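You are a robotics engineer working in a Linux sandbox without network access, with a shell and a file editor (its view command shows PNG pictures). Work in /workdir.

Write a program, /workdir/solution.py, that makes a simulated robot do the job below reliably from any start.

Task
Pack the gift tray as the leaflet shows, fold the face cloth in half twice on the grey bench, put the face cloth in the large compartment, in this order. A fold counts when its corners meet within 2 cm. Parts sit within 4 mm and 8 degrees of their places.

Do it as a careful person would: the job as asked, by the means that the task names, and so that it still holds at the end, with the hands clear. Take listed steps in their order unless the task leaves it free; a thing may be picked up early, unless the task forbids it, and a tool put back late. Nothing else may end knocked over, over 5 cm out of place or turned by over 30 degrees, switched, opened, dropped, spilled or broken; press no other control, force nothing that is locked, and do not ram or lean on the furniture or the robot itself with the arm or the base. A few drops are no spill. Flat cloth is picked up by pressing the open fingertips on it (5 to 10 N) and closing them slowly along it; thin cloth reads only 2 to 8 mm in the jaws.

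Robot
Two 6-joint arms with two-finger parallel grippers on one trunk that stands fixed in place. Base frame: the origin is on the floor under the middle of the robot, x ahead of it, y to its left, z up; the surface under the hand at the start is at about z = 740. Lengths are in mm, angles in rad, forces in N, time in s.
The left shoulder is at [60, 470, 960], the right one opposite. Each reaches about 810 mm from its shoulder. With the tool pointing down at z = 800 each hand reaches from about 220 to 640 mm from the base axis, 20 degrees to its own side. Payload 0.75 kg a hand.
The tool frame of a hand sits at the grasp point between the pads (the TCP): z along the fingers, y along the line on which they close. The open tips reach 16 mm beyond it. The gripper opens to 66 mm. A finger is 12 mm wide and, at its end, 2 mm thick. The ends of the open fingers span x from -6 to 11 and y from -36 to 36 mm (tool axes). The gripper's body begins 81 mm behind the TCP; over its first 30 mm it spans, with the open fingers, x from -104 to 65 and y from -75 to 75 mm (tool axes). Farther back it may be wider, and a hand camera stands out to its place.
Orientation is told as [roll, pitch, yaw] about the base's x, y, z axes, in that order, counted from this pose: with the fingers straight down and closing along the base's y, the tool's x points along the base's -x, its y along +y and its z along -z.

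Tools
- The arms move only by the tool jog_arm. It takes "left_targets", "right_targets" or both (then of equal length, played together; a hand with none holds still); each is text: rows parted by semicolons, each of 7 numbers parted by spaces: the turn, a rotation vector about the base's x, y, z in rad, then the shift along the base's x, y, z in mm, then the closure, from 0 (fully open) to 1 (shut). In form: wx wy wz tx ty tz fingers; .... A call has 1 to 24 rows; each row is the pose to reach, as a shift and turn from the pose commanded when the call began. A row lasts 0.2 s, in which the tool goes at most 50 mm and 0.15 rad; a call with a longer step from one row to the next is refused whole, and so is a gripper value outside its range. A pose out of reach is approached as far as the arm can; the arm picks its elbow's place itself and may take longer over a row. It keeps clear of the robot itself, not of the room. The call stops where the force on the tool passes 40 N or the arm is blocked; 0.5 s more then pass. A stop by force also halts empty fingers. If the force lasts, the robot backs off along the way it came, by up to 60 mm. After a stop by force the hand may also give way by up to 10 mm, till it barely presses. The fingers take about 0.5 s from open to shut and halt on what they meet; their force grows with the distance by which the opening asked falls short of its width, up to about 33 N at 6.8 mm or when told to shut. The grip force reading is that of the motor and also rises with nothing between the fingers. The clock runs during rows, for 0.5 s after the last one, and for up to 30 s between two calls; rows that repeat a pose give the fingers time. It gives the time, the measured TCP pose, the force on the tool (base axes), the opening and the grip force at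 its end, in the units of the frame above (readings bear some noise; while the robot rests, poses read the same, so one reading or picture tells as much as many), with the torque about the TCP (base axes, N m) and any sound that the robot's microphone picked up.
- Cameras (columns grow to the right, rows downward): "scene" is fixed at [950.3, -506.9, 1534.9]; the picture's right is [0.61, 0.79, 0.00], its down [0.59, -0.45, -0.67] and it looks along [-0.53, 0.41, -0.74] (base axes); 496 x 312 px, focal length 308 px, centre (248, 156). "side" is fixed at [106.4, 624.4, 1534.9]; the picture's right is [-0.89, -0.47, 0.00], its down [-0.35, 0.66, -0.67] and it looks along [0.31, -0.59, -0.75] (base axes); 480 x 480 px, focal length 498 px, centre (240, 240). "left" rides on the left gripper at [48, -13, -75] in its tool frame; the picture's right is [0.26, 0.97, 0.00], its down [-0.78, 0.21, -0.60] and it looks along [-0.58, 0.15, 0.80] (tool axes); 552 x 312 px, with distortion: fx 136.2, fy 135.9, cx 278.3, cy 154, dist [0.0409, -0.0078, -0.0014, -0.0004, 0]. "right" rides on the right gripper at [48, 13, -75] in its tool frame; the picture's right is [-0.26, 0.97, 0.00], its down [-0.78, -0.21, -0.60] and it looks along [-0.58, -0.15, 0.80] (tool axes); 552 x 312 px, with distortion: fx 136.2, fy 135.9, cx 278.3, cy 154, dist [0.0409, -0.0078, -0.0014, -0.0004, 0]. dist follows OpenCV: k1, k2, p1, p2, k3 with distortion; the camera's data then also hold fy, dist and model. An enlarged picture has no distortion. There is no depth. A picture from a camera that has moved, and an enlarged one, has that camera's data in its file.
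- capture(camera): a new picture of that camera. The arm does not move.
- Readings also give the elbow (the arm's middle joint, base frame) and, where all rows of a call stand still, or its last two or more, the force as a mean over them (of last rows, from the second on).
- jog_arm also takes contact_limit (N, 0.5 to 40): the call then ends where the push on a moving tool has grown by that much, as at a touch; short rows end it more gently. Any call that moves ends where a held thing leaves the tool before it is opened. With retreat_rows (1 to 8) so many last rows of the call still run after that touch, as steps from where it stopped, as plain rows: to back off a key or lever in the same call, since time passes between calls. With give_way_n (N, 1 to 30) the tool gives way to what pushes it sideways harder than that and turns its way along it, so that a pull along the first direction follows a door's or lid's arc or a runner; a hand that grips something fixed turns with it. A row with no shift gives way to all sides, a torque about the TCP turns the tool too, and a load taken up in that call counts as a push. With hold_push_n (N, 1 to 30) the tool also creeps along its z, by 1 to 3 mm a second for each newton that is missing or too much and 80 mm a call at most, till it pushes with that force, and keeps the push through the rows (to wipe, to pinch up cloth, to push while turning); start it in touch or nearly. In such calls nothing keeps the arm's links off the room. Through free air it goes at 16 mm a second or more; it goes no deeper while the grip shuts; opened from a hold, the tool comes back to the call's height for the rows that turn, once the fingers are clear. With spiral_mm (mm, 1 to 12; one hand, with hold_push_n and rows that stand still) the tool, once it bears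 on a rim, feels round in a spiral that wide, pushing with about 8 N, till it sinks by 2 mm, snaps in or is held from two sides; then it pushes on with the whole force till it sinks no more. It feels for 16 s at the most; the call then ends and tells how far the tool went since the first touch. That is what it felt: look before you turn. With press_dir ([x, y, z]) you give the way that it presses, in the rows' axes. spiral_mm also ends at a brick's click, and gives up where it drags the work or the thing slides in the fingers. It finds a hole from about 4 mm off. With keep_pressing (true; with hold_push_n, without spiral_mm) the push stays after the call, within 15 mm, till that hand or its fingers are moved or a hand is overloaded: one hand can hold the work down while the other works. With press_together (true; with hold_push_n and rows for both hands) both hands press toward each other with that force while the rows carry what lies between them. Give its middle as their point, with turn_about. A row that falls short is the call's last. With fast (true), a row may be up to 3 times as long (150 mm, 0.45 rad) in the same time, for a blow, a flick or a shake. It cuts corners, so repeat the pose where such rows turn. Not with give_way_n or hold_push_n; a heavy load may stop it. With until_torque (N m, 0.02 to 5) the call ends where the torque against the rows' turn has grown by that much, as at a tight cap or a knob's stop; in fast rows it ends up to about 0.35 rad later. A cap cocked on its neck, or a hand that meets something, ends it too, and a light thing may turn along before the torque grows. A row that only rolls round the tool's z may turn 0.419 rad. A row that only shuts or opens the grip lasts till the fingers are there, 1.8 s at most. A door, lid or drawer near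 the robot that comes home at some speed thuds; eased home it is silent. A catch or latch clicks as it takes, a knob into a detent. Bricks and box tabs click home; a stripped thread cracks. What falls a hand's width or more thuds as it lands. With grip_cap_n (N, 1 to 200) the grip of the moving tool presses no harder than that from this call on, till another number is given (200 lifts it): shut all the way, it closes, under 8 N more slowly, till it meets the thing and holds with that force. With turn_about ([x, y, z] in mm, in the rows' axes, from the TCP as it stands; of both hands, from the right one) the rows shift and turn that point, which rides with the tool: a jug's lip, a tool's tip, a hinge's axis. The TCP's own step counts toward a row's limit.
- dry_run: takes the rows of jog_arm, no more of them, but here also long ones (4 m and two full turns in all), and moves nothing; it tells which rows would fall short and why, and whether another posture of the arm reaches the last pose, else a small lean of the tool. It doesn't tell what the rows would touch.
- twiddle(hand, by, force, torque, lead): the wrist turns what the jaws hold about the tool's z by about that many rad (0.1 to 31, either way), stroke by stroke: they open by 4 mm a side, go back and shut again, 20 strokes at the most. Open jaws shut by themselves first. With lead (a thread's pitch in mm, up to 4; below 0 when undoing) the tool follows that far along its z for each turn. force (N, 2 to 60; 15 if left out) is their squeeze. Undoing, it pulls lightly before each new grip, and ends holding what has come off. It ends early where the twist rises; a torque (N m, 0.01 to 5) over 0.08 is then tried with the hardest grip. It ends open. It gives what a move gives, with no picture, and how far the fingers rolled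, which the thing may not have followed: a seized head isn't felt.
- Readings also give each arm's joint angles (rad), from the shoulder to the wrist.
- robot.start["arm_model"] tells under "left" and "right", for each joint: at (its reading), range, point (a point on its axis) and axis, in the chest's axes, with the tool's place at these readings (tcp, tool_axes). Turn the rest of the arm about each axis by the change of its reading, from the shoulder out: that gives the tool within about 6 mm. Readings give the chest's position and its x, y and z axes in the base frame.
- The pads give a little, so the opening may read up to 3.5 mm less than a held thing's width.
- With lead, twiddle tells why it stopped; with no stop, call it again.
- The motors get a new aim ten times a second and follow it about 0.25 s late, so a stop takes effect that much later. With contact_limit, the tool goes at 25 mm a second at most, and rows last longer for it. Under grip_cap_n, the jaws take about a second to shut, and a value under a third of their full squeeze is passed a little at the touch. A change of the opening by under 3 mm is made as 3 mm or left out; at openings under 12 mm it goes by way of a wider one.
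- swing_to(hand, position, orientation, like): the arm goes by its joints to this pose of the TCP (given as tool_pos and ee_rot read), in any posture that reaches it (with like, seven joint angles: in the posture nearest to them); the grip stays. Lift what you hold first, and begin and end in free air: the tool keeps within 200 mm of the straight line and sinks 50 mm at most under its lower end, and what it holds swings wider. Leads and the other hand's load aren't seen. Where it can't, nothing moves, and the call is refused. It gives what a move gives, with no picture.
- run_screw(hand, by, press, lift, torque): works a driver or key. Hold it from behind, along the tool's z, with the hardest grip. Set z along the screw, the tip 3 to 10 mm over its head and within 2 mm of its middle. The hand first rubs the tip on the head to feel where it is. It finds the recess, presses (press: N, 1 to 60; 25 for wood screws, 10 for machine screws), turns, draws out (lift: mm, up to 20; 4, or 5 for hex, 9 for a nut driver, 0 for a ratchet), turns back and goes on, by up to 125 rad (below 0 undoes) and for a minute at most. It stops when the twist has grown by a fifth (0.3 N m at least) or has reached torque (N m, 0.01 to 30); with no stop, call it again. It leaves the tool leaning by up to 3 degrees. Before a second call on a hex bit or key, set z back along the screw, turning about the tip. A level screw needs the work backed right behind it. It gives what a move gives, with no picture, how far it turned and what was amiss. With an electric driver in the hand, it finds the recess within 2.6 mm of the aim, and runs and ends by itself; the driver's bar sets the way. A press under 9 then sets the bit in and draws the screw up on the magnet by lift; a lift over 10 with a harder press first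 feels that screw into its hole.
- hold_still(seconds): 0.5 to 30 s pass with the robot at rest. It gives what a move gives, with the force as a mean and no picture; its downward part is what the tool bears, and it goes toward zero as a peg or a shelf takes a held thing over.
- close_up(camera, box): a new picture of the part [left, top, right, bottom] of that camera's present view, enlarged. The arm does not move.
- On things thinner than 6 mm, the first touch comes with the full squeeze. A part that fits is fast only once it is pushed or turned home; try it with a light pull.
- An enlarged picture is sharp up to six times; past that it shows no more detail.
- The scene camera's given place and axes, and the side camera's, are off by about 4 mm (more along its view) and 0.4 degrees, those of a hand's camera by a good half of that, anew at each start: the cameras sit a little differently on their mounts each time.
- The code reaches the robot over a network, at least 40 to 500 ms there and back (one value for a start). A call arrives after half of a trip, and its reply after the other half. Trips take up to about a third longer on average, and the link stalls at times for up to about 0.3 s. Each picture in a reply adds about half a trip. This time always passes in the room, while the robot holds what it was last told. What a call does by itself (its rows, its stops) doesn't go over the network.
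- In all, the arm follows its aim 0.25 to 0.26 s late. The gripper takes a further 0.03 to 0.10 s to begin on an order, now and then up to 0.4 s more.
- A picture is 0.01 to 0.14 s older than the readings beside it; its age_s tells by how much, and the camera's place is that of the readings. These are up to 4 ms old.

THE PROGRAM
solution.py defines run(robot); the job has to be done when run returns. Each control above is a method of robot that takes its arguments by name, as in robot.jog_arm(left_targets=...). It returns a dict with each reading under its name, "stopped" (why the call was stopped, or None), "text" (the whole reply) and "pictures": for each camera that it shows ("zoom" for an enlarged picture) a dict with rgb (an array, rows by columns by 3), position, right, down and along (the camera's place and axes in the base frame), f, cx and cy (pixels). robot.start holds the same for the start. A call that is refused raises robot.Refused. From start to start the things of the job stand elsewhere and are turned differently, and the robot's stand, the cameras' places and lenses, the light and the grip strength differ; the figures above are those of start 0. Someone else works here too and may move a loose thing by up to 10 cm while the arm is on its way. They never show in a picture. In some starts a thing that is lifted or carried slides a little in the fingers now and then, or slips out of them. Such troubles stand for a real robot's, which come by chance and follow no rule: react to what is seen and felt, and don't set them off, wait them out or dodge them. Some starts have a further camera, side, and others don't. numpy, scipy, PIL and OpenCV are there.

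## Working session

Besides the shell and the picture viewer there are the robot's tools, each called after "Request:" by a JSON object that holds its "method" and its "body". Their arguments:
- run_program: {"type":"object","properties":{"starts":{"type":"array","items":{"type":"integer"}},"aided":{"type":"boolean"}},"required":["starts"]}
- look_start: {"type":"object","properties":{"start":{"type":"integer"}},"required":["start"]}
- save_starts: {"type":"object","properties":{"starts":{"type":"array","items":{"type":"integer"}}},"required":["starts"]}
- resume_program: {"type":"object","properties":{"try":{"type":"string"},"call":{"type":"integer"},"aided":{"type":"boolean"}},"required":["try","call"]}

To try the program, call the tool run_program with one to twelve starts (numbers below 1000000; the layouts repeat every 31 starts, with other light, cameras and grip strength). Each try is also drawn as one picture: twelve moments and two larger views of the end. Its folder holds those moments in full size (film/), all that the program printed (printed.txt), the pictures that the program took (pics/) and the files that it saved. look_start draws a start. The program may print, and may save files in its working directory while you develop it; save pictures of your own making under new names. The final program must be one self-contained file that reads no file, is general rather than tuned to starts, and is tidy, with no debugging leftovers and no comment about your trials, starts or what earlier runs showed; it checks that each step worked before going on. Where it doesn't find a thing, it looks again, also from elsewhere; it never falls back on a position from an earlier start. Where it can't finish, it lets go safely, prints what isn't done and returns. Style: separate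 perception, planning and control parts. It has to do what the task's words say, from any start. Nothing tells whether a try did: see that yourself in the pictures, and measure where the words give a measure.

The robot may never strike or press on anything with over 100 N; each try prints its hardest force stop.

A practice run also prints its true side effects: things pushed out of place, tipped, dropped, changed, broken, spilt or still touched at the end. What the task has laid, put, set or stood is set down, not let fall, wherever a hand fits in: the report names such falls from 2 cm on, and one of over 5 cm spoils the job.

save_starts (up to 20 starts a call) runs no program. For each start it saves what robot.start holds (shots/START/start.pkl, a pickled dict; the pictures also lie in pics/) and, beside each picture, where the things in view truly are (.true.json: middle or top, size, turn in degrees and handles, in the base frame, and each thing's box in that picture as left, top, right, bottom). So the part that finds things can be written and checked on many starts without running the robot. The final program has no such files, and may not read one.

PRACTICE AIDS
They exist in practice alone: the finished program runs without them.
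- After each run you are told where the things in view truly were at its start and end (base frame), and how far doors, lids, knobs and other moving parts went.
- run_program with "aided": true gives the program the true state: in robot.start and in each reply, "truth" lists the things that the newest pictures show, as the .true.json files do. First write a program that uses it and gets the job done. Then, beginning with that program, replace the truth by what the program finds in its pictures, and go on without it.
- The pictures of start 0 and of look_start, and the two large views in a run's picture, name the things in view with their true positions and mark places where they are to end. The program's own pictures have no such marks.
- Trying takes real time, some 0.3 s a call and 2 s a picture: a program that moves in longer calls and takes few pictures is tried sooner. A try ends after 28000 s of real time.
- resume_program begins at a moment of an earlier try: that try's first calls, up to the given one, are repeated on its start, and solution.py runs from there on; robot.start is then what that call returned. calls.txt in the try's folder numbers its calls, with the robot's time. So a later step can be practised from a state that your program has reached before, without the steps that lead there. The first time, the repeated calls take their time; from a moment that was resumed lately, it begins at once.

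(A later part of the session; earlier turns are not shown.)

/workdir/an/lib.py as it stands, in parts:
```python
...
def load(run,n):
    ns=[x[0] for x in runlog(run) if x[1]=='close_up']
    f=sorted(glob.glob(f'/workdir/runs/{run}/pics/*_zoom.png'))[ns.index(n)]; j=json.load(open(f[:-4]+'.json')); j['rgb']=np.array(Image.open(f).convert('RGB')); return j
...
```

View /workdir/tmp/m.png

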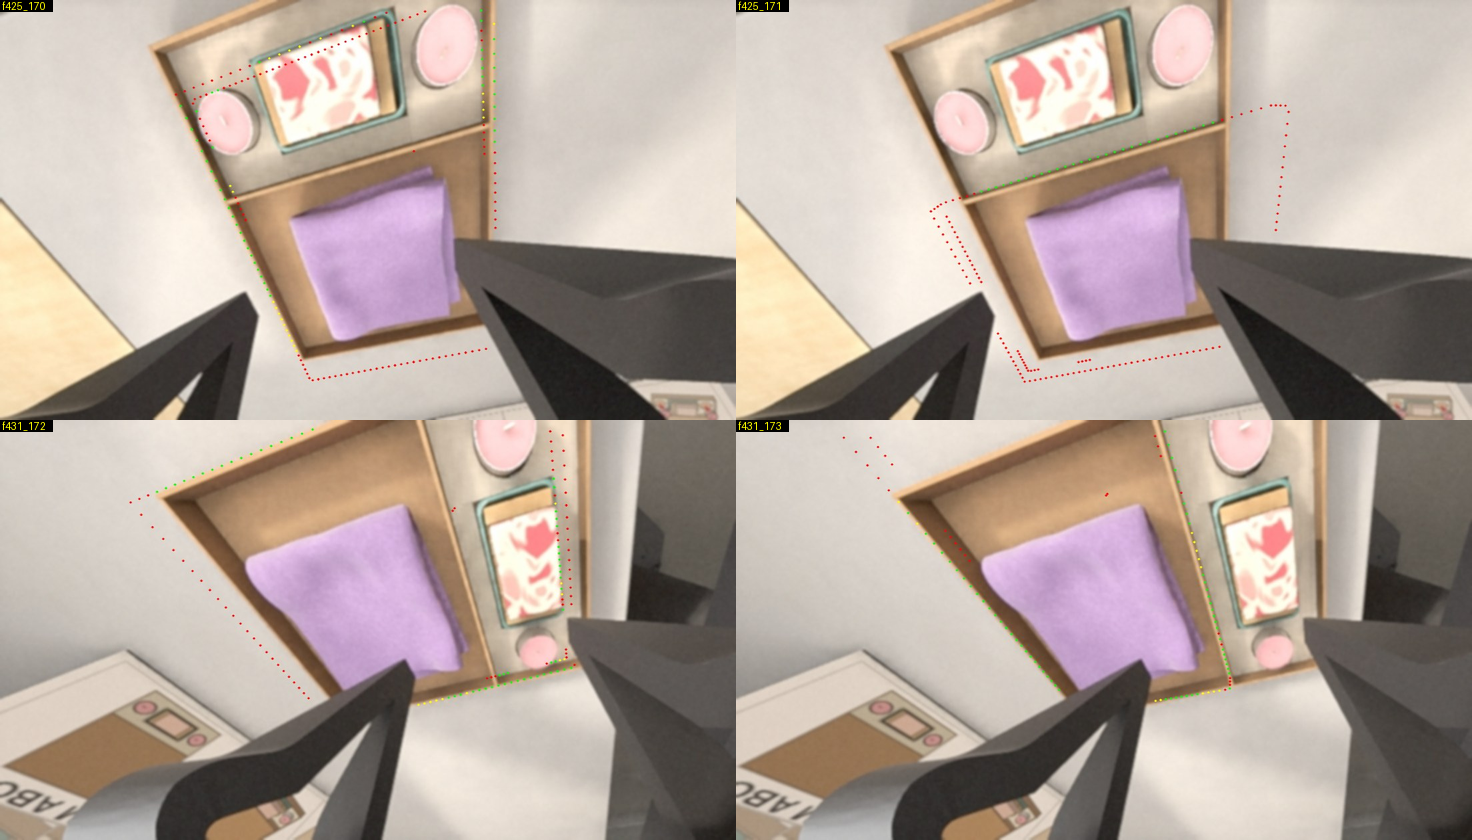

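```bash
cd /workdir && grep -h "NOTE" runs/05[234]*/out.txt | cut -c1-190 | sort | uniq | head -30; python3 - <<'EOF'
import pickle,glob,numpy as np
s=pickle.load(open(sorted(glob.glob('/workdir/shots/*/start.pkl'))[0],'rb'))
for h in('left','right'): print([ (j['range']) for j in s['arm_model'][h]['joints']] if 'joints' in s['arm_model'][h] else s['arm_model'][h])
for run,n in(('054_start38',279),('054_start38',440),('054_start38',501),('054_start40',112)):
    log=pickle.load(open('/workdir/runs/%s/log.pkl'%run,'rb'))
    for m,name,k,r in log:
        if m in(n-1,n) and 'left_tool_pos' in r:
            h='left' if n==279 else 'right'; print(run,m,r[h+'_joint angles'],r[h+'_tool_pos'],r[h+'_ee_rot'])
EOF
sed -n '/^class Arm/,$p' src/a_geometry.py
```

```text
NOTE 112 right hand out of reach, approached as far as the arm can: row 8 (row 8: joint 2 at its end (1 is at the shoulder); short by 10.0 mm and 0.052 rad)
NOTE 279 left hand out of reach, approached as far as the arm can: row 16 (row 16: joint 2 at its end (1 is at the shoulder); short by 3.0 mm and 0.035 rad)
NOTE 343 right hand out of reach, approached as far as the arm can: row 6 (row 6: joint 2 at its end (1 is at the shoulder); short by 5.0 mm and 0.0 rad)
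NOTE 440 right hand out of reach, approached as far as the arm can: row 9 (row 9: joint 6 at its end (1 is at the shoulder); short by 7.0 mm and 0.035 rad)
NOTE 501 right hand out of reach, approached as far as the arm can: row 7 (row 7: joint 6 at its end (1 is at the shoulder); short by 11.0 mm and 0.07 rad)
NOTE 52 left hand out of reach, approached as far as the arm can: row 12 (row 12: joint 2 at its end (1 is at the shoulder); short by 3.0 mm and 0.035 rad)
NOTE 58 left hand out of reach, approached as far as the arm can: row 2 (row 2: the arm is stretched; short by 21.0 mm and 0.017 rad)
{'at': [0.87389, 0.11624, 0.0, 1.38405, -0.00035, 1.65335, 0.87127], 'range': [[-3.05433, 3.05433], [-1.81514, 1.22173], [0.0, 0.0], [0.03491, 3.10669], [-3.05433, 3.05433], [-1.8326, 2.19911], [-3.05433, 3.05433]], 'point': [[60.0, 470.0, -48.0], [60.0, 470.0, 0.0], [60.0, 470.0, 0.0], [120.3, 398.0, 291.1], [248.3, 245.0, 305.2], [312.4, 168.5, 312.2], [311.6, 169.5, 207.5]], 'axis': [[0.0, 0.0, -1.0], [0.7668, 0.6419, 0.0], [0.0, 0.0, 0.0], [0.7668, 0.6419, 0.0], [-0.6403, 0.7649, -0.0705], [0.7668, 0.6419, 0.0003], [0.0074, -0.0094, 0.9999]], 'slides': [False, False, False, False, False, False, False], 'tcp': [311.0, 170.4, 112.5], 'tool_axes': [[-1.0, 0.0018, 0.0067], [0.0018, 1.0, 0.0094], [-0.0066, 0.0094, -0.9999]]}
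{'at': [0.90635, 0.2892, 0.0, 1.28805, -0.00035, 1.57743, 0.90583], 'range': [[-3.05433, 3.05433], [-1.81514, 1.22173], [0.0, 0.0], [0.03491, 3.10669], [-3.05433, 3.05433], [-1.8326, 2.19911], [-3.05433, 3.05433]], 'point': [[60.0, -470.0, -48.1], [60.0, -470.0, 0.0], [60.0, -470.0, 0.0], [148.0, -357.7, 270.6], [271.3, -200.3, 269.3], [333.0, -121.5, 268.6], [332.1, -122.7, 163.9]], 'axis': [[0.0, 0.0, 1.0], [-0.7872, 0.6167, 0.0], [0.0, 0.0, 0.0], [-0.7872, 0.6167, 0.0], [0.6167, 0.7872, -0.0065], [-0.7872, 0.6167, -0.0004], [-0.0078, -0.0107, -0.9999]], 'slides': [False, False, False, False, False, False, False], 'tcp': [331.5, -123.7, 68.9], 'tool_axes': [[-1.0, 0.0004, 0.007], [0.0003, 0.9999, -0.0107], [-0.007, -0.0107, -0.9999]]}
054_start38 278 [1.154, 1.239, 0.0, 0.389, 0.005, 1.578, 0.375] [297.9, -69.3, 784.4] [0.019, 0.061, -0.777]
054_start38 279 [1.166, 1.239, 0.0, 0.424, -0.007, 1.55, -0.237] [292.5, -69.5, 774.0] [-0.01, 0.071, -1.405]
054_start38 439 [0.73, 0.794, 0.0, 1.389, 0.0, 0.82, -1.621] [453.9, -118.0, 757.4] [-0.138, 0.007, 2.351]
054_start38 440 [0.565, 0.738, 0.0, 1.553, 0.644, 0.721, -3.046] [451.6, -127.1, 765.4] [-0.468, -0.03, -3.128]
054_start38 500 [0.794, 0.658, 0.0, 1.667, 0.045, 0.693, -1.901] [387.9, -127.7, 757.7] [-0.128, 0.007, 2.66]
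054_start38 501 [0.646, 0.592, 0.0, 1.822, 0.695, 0.583, -3.04] [388.5, -135.0, 770.8] [-0.438, -0.029, 3.131]
054_start40 111 [0.675, 1.15, 0.0, 0.749, 0.03, 0.656, -0.019] [598.2, -33.9, 765.4] [0.023, -0.586, 0.668]
054_start40 112 [0.6, 1.223, 0.0, 0.705, 0.188, 0.232, -0.23] [673.6, -39.3, 790.4] [-0.026, -0.986, 0.683]
class Arm:
    """Kinematics of one arm."""

    JOINTS = [0, 1, 3, 4, 5, 6]

    def __init__(self, model, chest):
        self.zero = np.array(model["at"])[self.JOINTS]
        self.points = np.array(model["point"])[self.JOINTS] + chest
        self.axes = unit(np.array(model["axis"])[self.JOINTS])
        self.tool = frame(np.array(model["tcp"]) + chest, nearest_turn(np.array(model["tool_axes"]).T))
        self.shoulder = self.points[1]

    def links(self, joints):
        link = np.eye(4)
        for point, axis, angle in zip(self.points, self.axes, joints - self.zero):
            axes = turn(axis * angle)
            link = link @ frame(point - axes @ point, axes)
            yield link

    def tool_at(self, joints):
        *_, last = self.links(joints)
        return last @ self.tool

    def joints_for(self, target, joints):
        """The joint angles near the given ones that bring the tool nearest to the target."""
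        for _ in range(25):
            links = list(self.links(joints))
            tool = links[-1] @ self.tool
            miss = np.r_[target[:3, 3] - tool[:3, 3], 200 * turn_vector(target[:3, :3] @ tool[:3, :3].T)]
            if norm(miss) < 0.02:
                break
            axes = np.array([link[:3, :3] @ axis for link, axis in zip(links, self.axes)])
            points = np.array([apply(link, point) for link, point in zip(links, self.points)])
            slopes = np.hstack([np.cross(axes, tool[:3, 3] - points), 200 * axes]).T
            step = np.linalg.solve(slopes.T @ slopes + 25 * np.eye(6), slopes.T @ miss)
            joints = joints + step / max(1.0, abs(step).max() / 0.3)
        return joints

    def bearing(self, place):
        return angle_of(np.asarray(place)[:2] - self.shoulder[:2])

    def stretch(self, pose):
        """How far the wrist is from the shoulder in this pose."""
        return norm(wrist_of(pose) - self.shoulder)
```

```bash
cd /workdir && ls && wc -l src/* && cat src/g_folding.py
```

```text
__pycache__
an
exp
pics
runs
shots
solution.py
src
start0
tmp
tools
   181 src/a_geometry.py
    75 src/b_models.py
   504 src/c_perception.py
    69 src/c_perception2.py
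   152 src/d_planning.py
   114 src/d_planning2.py
   146 src/e_control.py
   454 src/f_packing.py
   376 src/g_folding.py
    17 src/z_main.py
  2088 total


class Folder:
    """Folds the cloth twice and lays it in the tray."""

    HEM, INSIDE, SPAN, BIAS, PRESS = 16.0, 8.0, 208.0, 6.0, 11.0
    ACROSS, FLAP = 108.0, 4.0
    DRAWN_ALONG = np.array([[26.0, 12.0], [8.0, 12.0]])

    def __init__(self, cell):
        self.cell, self.world, self.eyes, self.motion = cell, cell.world, cell.eyes, cell.motion
        self.hands = (cell.right, cell.left)
        self.folds, self.trails, self.centre = 0, 0, None

    def log(self, tag):  #D
        pass  #D
  #D
    def run(self):
        """Looks the cloth over before each step, and goes back a step where it does not lie as it should."""
        for _ in range(16):
            outline = self.look_over() if self.folds else None
            self.log("STATE%d" % self.folds)
            if self.folds == 0:
                self.folds = int(self.take_hem(self.find_hem()) and self.fold_once())
            elif not is_folded(outline, self.folds):
                self.folds -= 1
                if self.folds == 0:
                    self.loosen()
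            elif self.folds == 1:
                self.fold_twice(outline)
                self.folds = 2
            elif in_compartment(outline, self.world.place_of(self.cell.tray)):
                return
            else:
                self.stow(*outline.box())
            self.let_go()
        raise Trouble("the face cloth did not stay folded")

    @property
    def site(self):
        """Where the middle of the once folded cloth's open edge is to lie."""
        return np.array([self.cell.front + 140, max(-50.0, self.cell.beside + 185)])

    @property
    def middle(self):
        """A place between the arms round which there is room for the loose cloth."""
        return np.maximum(self.site, [0, 15])

    def outline(self, hand, centre, radius, layers=1):
        view = self.eyes.look(hand.name, np.r_[centre, BENCH] + ring(radius, 0))
        return ClothOutline(view, self.world.camera(view), centre, radius, BENCH + LAYER * (layers + 0.5) / 2)

    def corner_near(self, hand, expected, radius, arm=30):
        """The corner that the hand sees nearest to the expected one, or None."""
        found = [corner for corner in self.outline(hand, expected.place, radius + 60).corners(arm)
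                 if norm(corner.place - expected.place) < radius and abs(wrap(corner.yaw - expected.yaw)) < 0.7]
        print("  near", hand.name, expected.place, [(c.place, np.degrees(c.yaw), c.flaw) for c in found])  #D
        return min(found, key=lambda corner: norm(corner.place - expected.place) / 10 + corner.flaw, default=None)

    def locate(self):
        """The middle of the cloth, looked for from more places until it is seen."""
        cell = self.cell
        plan = Plan(WORK_AREA[0] - 60, WORK_AREA[1] + 60, 6.0)
        for number in range(4):
            poses = {hand: lookouts(hand.name)[number if number < 3 or hand is cell.right else 0] for hand in self.hands}
            for hand in self.hands[::-1]:
                if number:
                    cell.travel(hand, poses[hand])
                else:
                    cell.rest(hand)
            mask = covered_bench(self.world, [self.eyes.look(name) for name in HANDS], plan, ["purple"])
            if mask.sum() * plan.cell ** 2 > 6000:
                return np.median(plan.places[mask], axis=0)
        raise Trouble("the face cloth was not found")

    def survey(self, hand, centre, layers=1, yaw=None):
        """The cloth's whole outline as a hand sees it from above."""
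        self.cell.rest(*[other for other in self.hands if other is not hand])
        pose = viewpoint(hand.arm, centre, 250, yaw)
        self.cell.travel(hand, reachable(hand.arm, pose + np.r_[25 * tool_frame(pose)[:3, 0], 0, 0, 0]), Hand.WIDEST)
        return self.outline(hand, centre, 230, layers)

    def look_over(self):
        """The folded cloth's outline as the hand that is to take it next sees it."""
        cell = self.cell
        hand, yaw = cell.right, np.pi * (self.folds == 1)
        if self.folds == 2:
            cell.rest(cell.left)
            cell.look_at_tray()
        for attempt in range(3):
            outline = self.survey(hand, self.centre, 2 * self.folds, yaw)
            print("  box", outline.area, outline.area > 6000 and outline.box()[1], outline.clear.mean())  #D
            seen = outline.points.mean(axis=0) if outline.area > 6000 else self.locate()
            moved, self.centre = norm(seen - self.centre), seen
            if moved < 35 and (attempt or is_folded(outline, self.folds)):
                break
        return outline

    def pinch(self, hand, pose, gap, height):
        """Presses the open fingertips on the cloth and closes them along it. Returns where, or None if they miss it."""
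        self.motion.set_jaws({hand: gap})
        free = hand.push
        while height > -13:
            if self.motion.follow({hand: [np.r_[pose[:2], BENCH + height, pose[3:]]]}, step=8, press=True):
                return None
            self.log("down")
            lacking = self.PRESS - (hand.push - free)
            if lacking < 2 or hand.pose[2] - BENCH - height > 11:
                break
            height -= np.clip(lacking / 2, 2, 5)
        touched = hand.pose[:2]
        self.motion.set_jaws({hand: 0.0}, rows=8)
        self.motion.set_jaws({hand: 0.0})
        self.log("pinched")
        return touched if self.holding(hand) else None

    def scoop(self, hand, place, inward):
        """Slides one fingertip along the bench under a fold, and brings the other one down on top of it."""
        gap = 58.0
        hover = scoop_pose(hand.arm, place, inward, -12, gap, BENCH + 7)
        self.cell.travel(hand, raised(hover, 25), gap)
        self.motion.follow({hand: [hover]}, step=9)
        self.motion.settle({hand: hover}, 2.5, 1)
        self.log("hover")
        under = scoop_pose(hand.arm, place, inward, 18, gap, BENCH + 7 + hand.pose[2] - hover[2])
        if self.motion.follow({hand: [under]}, step=4, hold_push_n=1.5, press_dir=[0, 0, -1]):
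            return False
        self.log("under")
        level = hand.pose[2] - gap / 2 * np.sin(SCOOP_LEAN)
        self.motion.follow({hand: [scoop_pose(hand.arm, place, inward, 38, 12, level + 3)]}, step=3, gaps={hand: 12.0})
        self.motion.set_jaws({hand: 0.0}, rows=2)
        self.log("scooped")
        return self.holding(hand)

    @staticmethod
    def holding(*hands):
        return all(1.2 < hand.opening < 40 and hand.gap == 0 for hand in hands)

    def release(self, *hands, gap=30.0, rows=5):
        self.motion.set_jaws({hand: gap for hand in hands}, rows=rows)
        self.log("open")
        self.motion.follow({hand: [raised(hand.pose, 25), reachable(hand.arm, raised(hand.pose, 70))] for hand in hands},
                           step=14)
        self.log("free")

    def let_go(self):
        """Frees the hands if a step has failed. Cloth that hangs from a hand is laid down first."""
        for hand in sorted(self.hands, key=self.holding):
            if hand.gap < 20 or hand.pose[2] < BENCH + 45:  #D
                self.log("FAILED")
            if self.holding(hand) and hand.pose[2] > BENCH + 45:
                if self.folds == 0 and not self.holding(*self.hands):
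                    self.trail(hand)
                    continue
                holders = [other for other in self.hands if self.holding(other)]
                self.motion.follow({other: [reachable(other.arm, raised(other.pose, BENCH + 30 - other.pose[2]))]
                                    for other in holders}, step=14)
            if hand.gap < 20 or hand.pose[2] < BENCH + 45:
                self.release(hand, gap=45.0)

    def take_edge(self, hand, corner, side):
        """Pinches the side edge by a corner, having looked at it from high and from close above."""
        def pose(height):
            return edge_pose(hand.arm, corner, side, self.INSIDE, self.HEM, BENCH + height, 0.12)

        for height, radius in ((120, 110), (44, 25)):
            self.cell.travel(hand, pose(height), Hand.WIDEST)
            corner = self.corner_near(hand, corner, radius)
            if corner is None:
                return False
        return self.pinch_at(hand, pose(0), 36.0, 1) is not None and hand.opening < LAYER + 1

    def pinch_at(self, hand, pose, gap, layers):
        hover = raised(pose, 18 + LAYER * layers)
        self.cell.go(hand, [raised(hover, 12), hover], step=12, gaps={hand: gap})
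        self.motion.settle({hand: hover}, 2.0)
        return self.pinch(hand, pose, gap, 5.0 * layers - 8)

    def take_heap(self, place, gap):
        """Pinches the cloth at a place with the hand that reaches it best, and returns that hand."""
        cell = self.cell
        poses = {hand: best_pose(hand.arm, place, BENCH + 12, hand.arm.bearing(place) + np.array([0, -0.5, 0.5]),
                                 cell.far, hand.pose) for hand in self.hands}
        hand = min(self.hands, key=lambda hand: poses[hand][1])
        cell.rest(*[other for other in self.hands if other is not hand])
        cell.travel(hand, raised(poses[hand][0], 70), Hand.WIDEST)
        self.pinch(hand, poses[hand][0], gap, 10.0)
        return hand

    def drag(self, grip, shift, turned=0.0, gap=Hand.WIDEST, lift=2.0):
        """Grips the cloth at a place and slides it over the bench."""
        hand = self.take_heap(grip, gap)
        if self.holding(hand):
            here = hand.pose
            end = make_pose(here[:2] + shift, here[2] + lift, here[3] + turned, here[4:])
            self.cell.go(hand, [reachable(hand.arm, end)], step=16)
            self.log("dragged")
        self.release(hand, gap=60.0)

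    def trail(self, hand):
        """Lets the cloth hang from one hand and draws it out on the bench."""
        first, last = trail_ends(hand.name, self.middle, self.trails)
        self.trails += 1
        self.cell.rest(*[other for other in self.hands if other is not hand])
        here = hand.pose

        def pose(place, height):
            return reachable(hand.arm, make_pose(place, BENCH + height, here[3]))

        self.cell.go(hand, [pose(here[:2], max(200, here[2] - BENCH)), pose(here[:2], 380), pose(first, 380)], step=30)
        self.log("hung")
        self.cell.go(hand, [pose(first, 345), pose(first + 0.85 * (last - first), 70), pose(last, 22)], step=22)
        self.log("trailed")
        self.release(hand, gap=45.0)

    def loosen(self):
        """Takes the cloth up and draws it out, so that other parts of it show."""
        hand = self.take_heap(self.locate(), 44.0)
        if self.holding(hand):
            self.trail(hand)
        else:
            self.release(hand, gap=45.0)

    def within_reach(self, pair):
        """Whether each hand can take its end of a hem nearly upright, clear of the other hand and of the tray."""
        line = pair[1].place - pair[0].place
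        poses = [edge_pose(hand.arm, corner, OWN_SIDE[hand.name], self.INSIDE, self.HEM, BENCH, 0.12)
                 for hand, corner in zip(self.hands, pair)]
        return (abs(wrap(angle_of(line) - np.pi / 2)) < 0.7 and line[1] > 130 and poses[0][1] > self.cell.beside + 55
                and all(norm(pose[4:]) < 0.24 and pose[0] > self.cell.front + 30 for pose in poses))

    def find_hem(self):
        """Brings two neighbouring corners to where the hands can take them, and returns them."""
        goal = self.middle + [35, 0]
        for _ in range(8):
            centre = self.locate()
            outlines = [self.survey(hand, centre) for hand in self.hands[::-1]]
            pair = corner_pair([outline.corners() for outline in outlines])
            print("pair", [[(c.place, np.degrees(c.yaw), c.flaw) for c in cs] for cs in [o.corners() for o in outlines] + [pair or []]])  #D
            self.log("pair")
            if pair is None:
                self.loosen()
                continue
            if self.within_reach(pair):
                return pair
            line, middle = pair[1].place - pair[0].place, (pair[0].place + pair[1].place) / 2
            grip = middle + 72 * heading(angle_of(line) + np.pi / 2)
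            turned = np.clip(wrap(np.pi / 2 - angle_of(line)), -1.3, 1.3)
            self.drag(grip, goal + 72 * heading(angle_of(line) + turned + np.pi / 2) - grip, turned)
        raise Trouble("the face cloth could not be laid out")

    def take_hem(self, pair):
        """Pinches both ends of a hem."""
        right, left = self.hands
        self.cell.rest(left)
        if not self.take_edge(right, pair[0], -1):
            return False
        aside = reachable(right.arm, make_pose(right.pose, BENCH + 22, np.pi, (0, 0.5)))
        self.cell.go(right, [raised(right.pose, 14), aside])
        self.log("aside")
        return self.holding(right) and self.take_edge(left, pair[1], 1) and self.holding(right)

    def spread(self, ends, span, *stations, step=25):
        """Moves both hands with the hem through stations. Tells whether they got there with it."""
        paths = {hand: [hem_pose(hand.arm, ends, OWN_SIDE[hand.name], span, *station) for station in stations]
                 for hand in self.hands}
        stopped = self.motion.follow(paths, step=step)
        self.log("spread")
        return not stopped and self.holding(*self.hands)

    def lay_lower_half(self):
        """Hangs the cloth from the held hem and lays its lower half on the bench, anew if that lies askew.

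        Returns the lower corners, or None if the hem was lost or they do not show.
        """
        wanted = [Corner(self.site + [0, side * CLOTH / 2], yaw) for side, yaw in ((-1, np.pi / 2), (1, np.pi))]
        ends = np.array([corner.place for corner in wanted])
        aim = ends + self.DRAWN_ALONG
        if not self.spread(ends, self.SPAN - 28, (-15, 130, 0.1)):
            return None
        for attempt in range(3):
            span, ahead = self.SPAN + 8 + 4 * attempt, 15 * attempt
            if not (self.spread(aim, span, (0, 220, 0.2), (-20, 325, 0.2), (-55 - ahead, 305, 0.2))
                    and self.spread(aim, span, (-15 - ahead, 250, 0.2), (83, 190, 0.2), (150, 120, 0.2))
                    and self.spread(ends, span, (110, 120, 0.2), (72, 85, 0.25))):
                return None
            lower = [self.corner_near(hand, corner, 70, 26) for hand, corner in zip(self.hands, wanted)]
            if all(lower) and lies_straight(*lower):
                break
        return lower if all(lower) and abs(norm(lower[1].place - lower[0].place) - CLOTH) < 25 else None

    def fold_once(self):
        """Lays the held hem on the opposite one, a little to the left, since the next fold draws it to the right."""
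        self.log("HEM")
        lower = self.lay_lower_half()
        if lower is None:
            return False

        def ends():
            return [corner.place + self.BIAS * np.array([0.35 * side, 1]) for corner, side in zip(lower, (-1, 1))]

        if not (self.spread(ends(), self.SPAN + 4, (150, 100, 0.2), (100, 100, 0.2), (70, 80, 0.2), step=20)
                and self.spread(ends(), self.SPAN, (self.HEM + 12, 45, 0.1), step=12)):
            return False
        lower = [self.corner_near(hand, corner, 30, 26) or corner for hand, corner in zip(self.hands, lower)]
        if not self.spread(ends(), self.SPAN, (self.HEM, 17, 0.0), step=12):
            return False
        self.release(*self.hands)
        self.centre = np.mean(ends(), axis=0) - [CLOTH / 4, 0]
        return True

    def fold_twice(self, outline):
        """Lays the right end of the once folded cloth on its left end, moving along the first fold."""
        hand = self.cell.right
        first, last = fold_ends(outline, self.ACROSS)
        way = unit(last - first)

        def pose(place, height, lean):
            return reachable(hand.arm, make_pose(place, BENCH + height, angle_of(way) + np.pi / 2, lean * way), angle_of(way))

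        for height, reach in ((120, 30), (50, 12)):
            self.cell.travel(hand, pose(first + 12 * way, height, 0.24), Hand.WIDEST)
            first = self.outline(hand, first, 80, 2).edge_at(first, -way, 50, reach)
            print("  first", first, np.degrees(angle_of(way)))  #D
        touched = self.pinch_at(hand, pose(first + 12 * way, 0, 0.24), 46.0, 2)
        if touched is None:
            return
        start = hand.pose[:2]

        def over(*stations):
            flap = (touched - first) @ way + self.FLAP + 1.5 * hand.opening
            path = [pose(start + share * ((last - start) @ way - flap) * way, height, 0.24 - 0.44 * share)
                    for share, height in stations]
            moved = self.cell.go(hand, path, step=15)
            self.log("arc")
            return path[-1] if moved and self.holding(hand) else None

        if over((0.05, 60), (0.25, 102), (0.5, 118), (0.6, 114)) is None:
            return
        last = self.outline(hand, last, 80, 2).edge_at(last, way, 50, 30)
        print("  last", last)  #D
        end = over((0.8, 92), (0.95, 55), (1, 26))
        if end is None:
            return
        self.motion.settle({hand: end}, 2.0, 1)
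        self.motion.follow({hand: [hand.pose + np.r_[14 * way, 6, 0, 0, 0]]}, step=3, gaps={hand: 30.0})
        self.log("open")
        self.cell.go(hand, [raised(hand.pose, 30), raised(hand.pose, 70)], step=14)
        self.log("free")
        self.centre = last - CLOTH / 4 * way + (self.ACROSS - CLOTH / 4) * heading(angle_of(way) + np.pi / 2)

    def stow(self, corners, sides):
        """Takes the stack by its last fold, and draws it over the tray's wall into the large compartment."""
        cell, hand = self.cell, self.cell.right
        if not self.scoop(hand, (corners[0].place + corners[3].place) / 2, corners[0].yaw):
            return
        start, end = hand.pose, self.world.place_of(cell.tray) @ frame(LARGE_COMPARTMENT)

        def pose(place, height, yaw, lean):
            return reachable(hand.arm, make_pose(place, BENCH + height, yaw, lean * heading(yaw + np.pi / 2)))

        def inside(*stations):
            return [pose(apply(end, np.array([0, y, 0])), height, yaw_of(end), lean) for y, height, lean in stations]

        gate = inside((205, 45, 0.55))[0]
        steer = np.clip(wrap(angle_of(start[:2] - gate[:2]) - np.pi / 2), -0.45, 0.45)
        approach = [pose(start[:2] + share * (gate[:2] - start[:2]), height, steer, 0.6) for share, height in ((0.25, 35), (0.8, 40))]
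        for path in (approach + [gate], inside((150, 62, 0.5), (70, 62, 0.5)), inside((10, 45, 0.45), (-34, 26, 0.45))):
            moved = cell.go(hand, path, step=18)
            self.log("stow")
            self.centre = hand.pose[:2] + [0, 35]
            if not (moved and self.holding(hand)):
                return
        self.motion.set_jaws({hand: 32.0}, rows=4)
        cell.go(hand, [drawn_back(hand.pose, 30), raised(drawn_back(hand.pose, 45), 50)], step=16)
        self.log("free")
```

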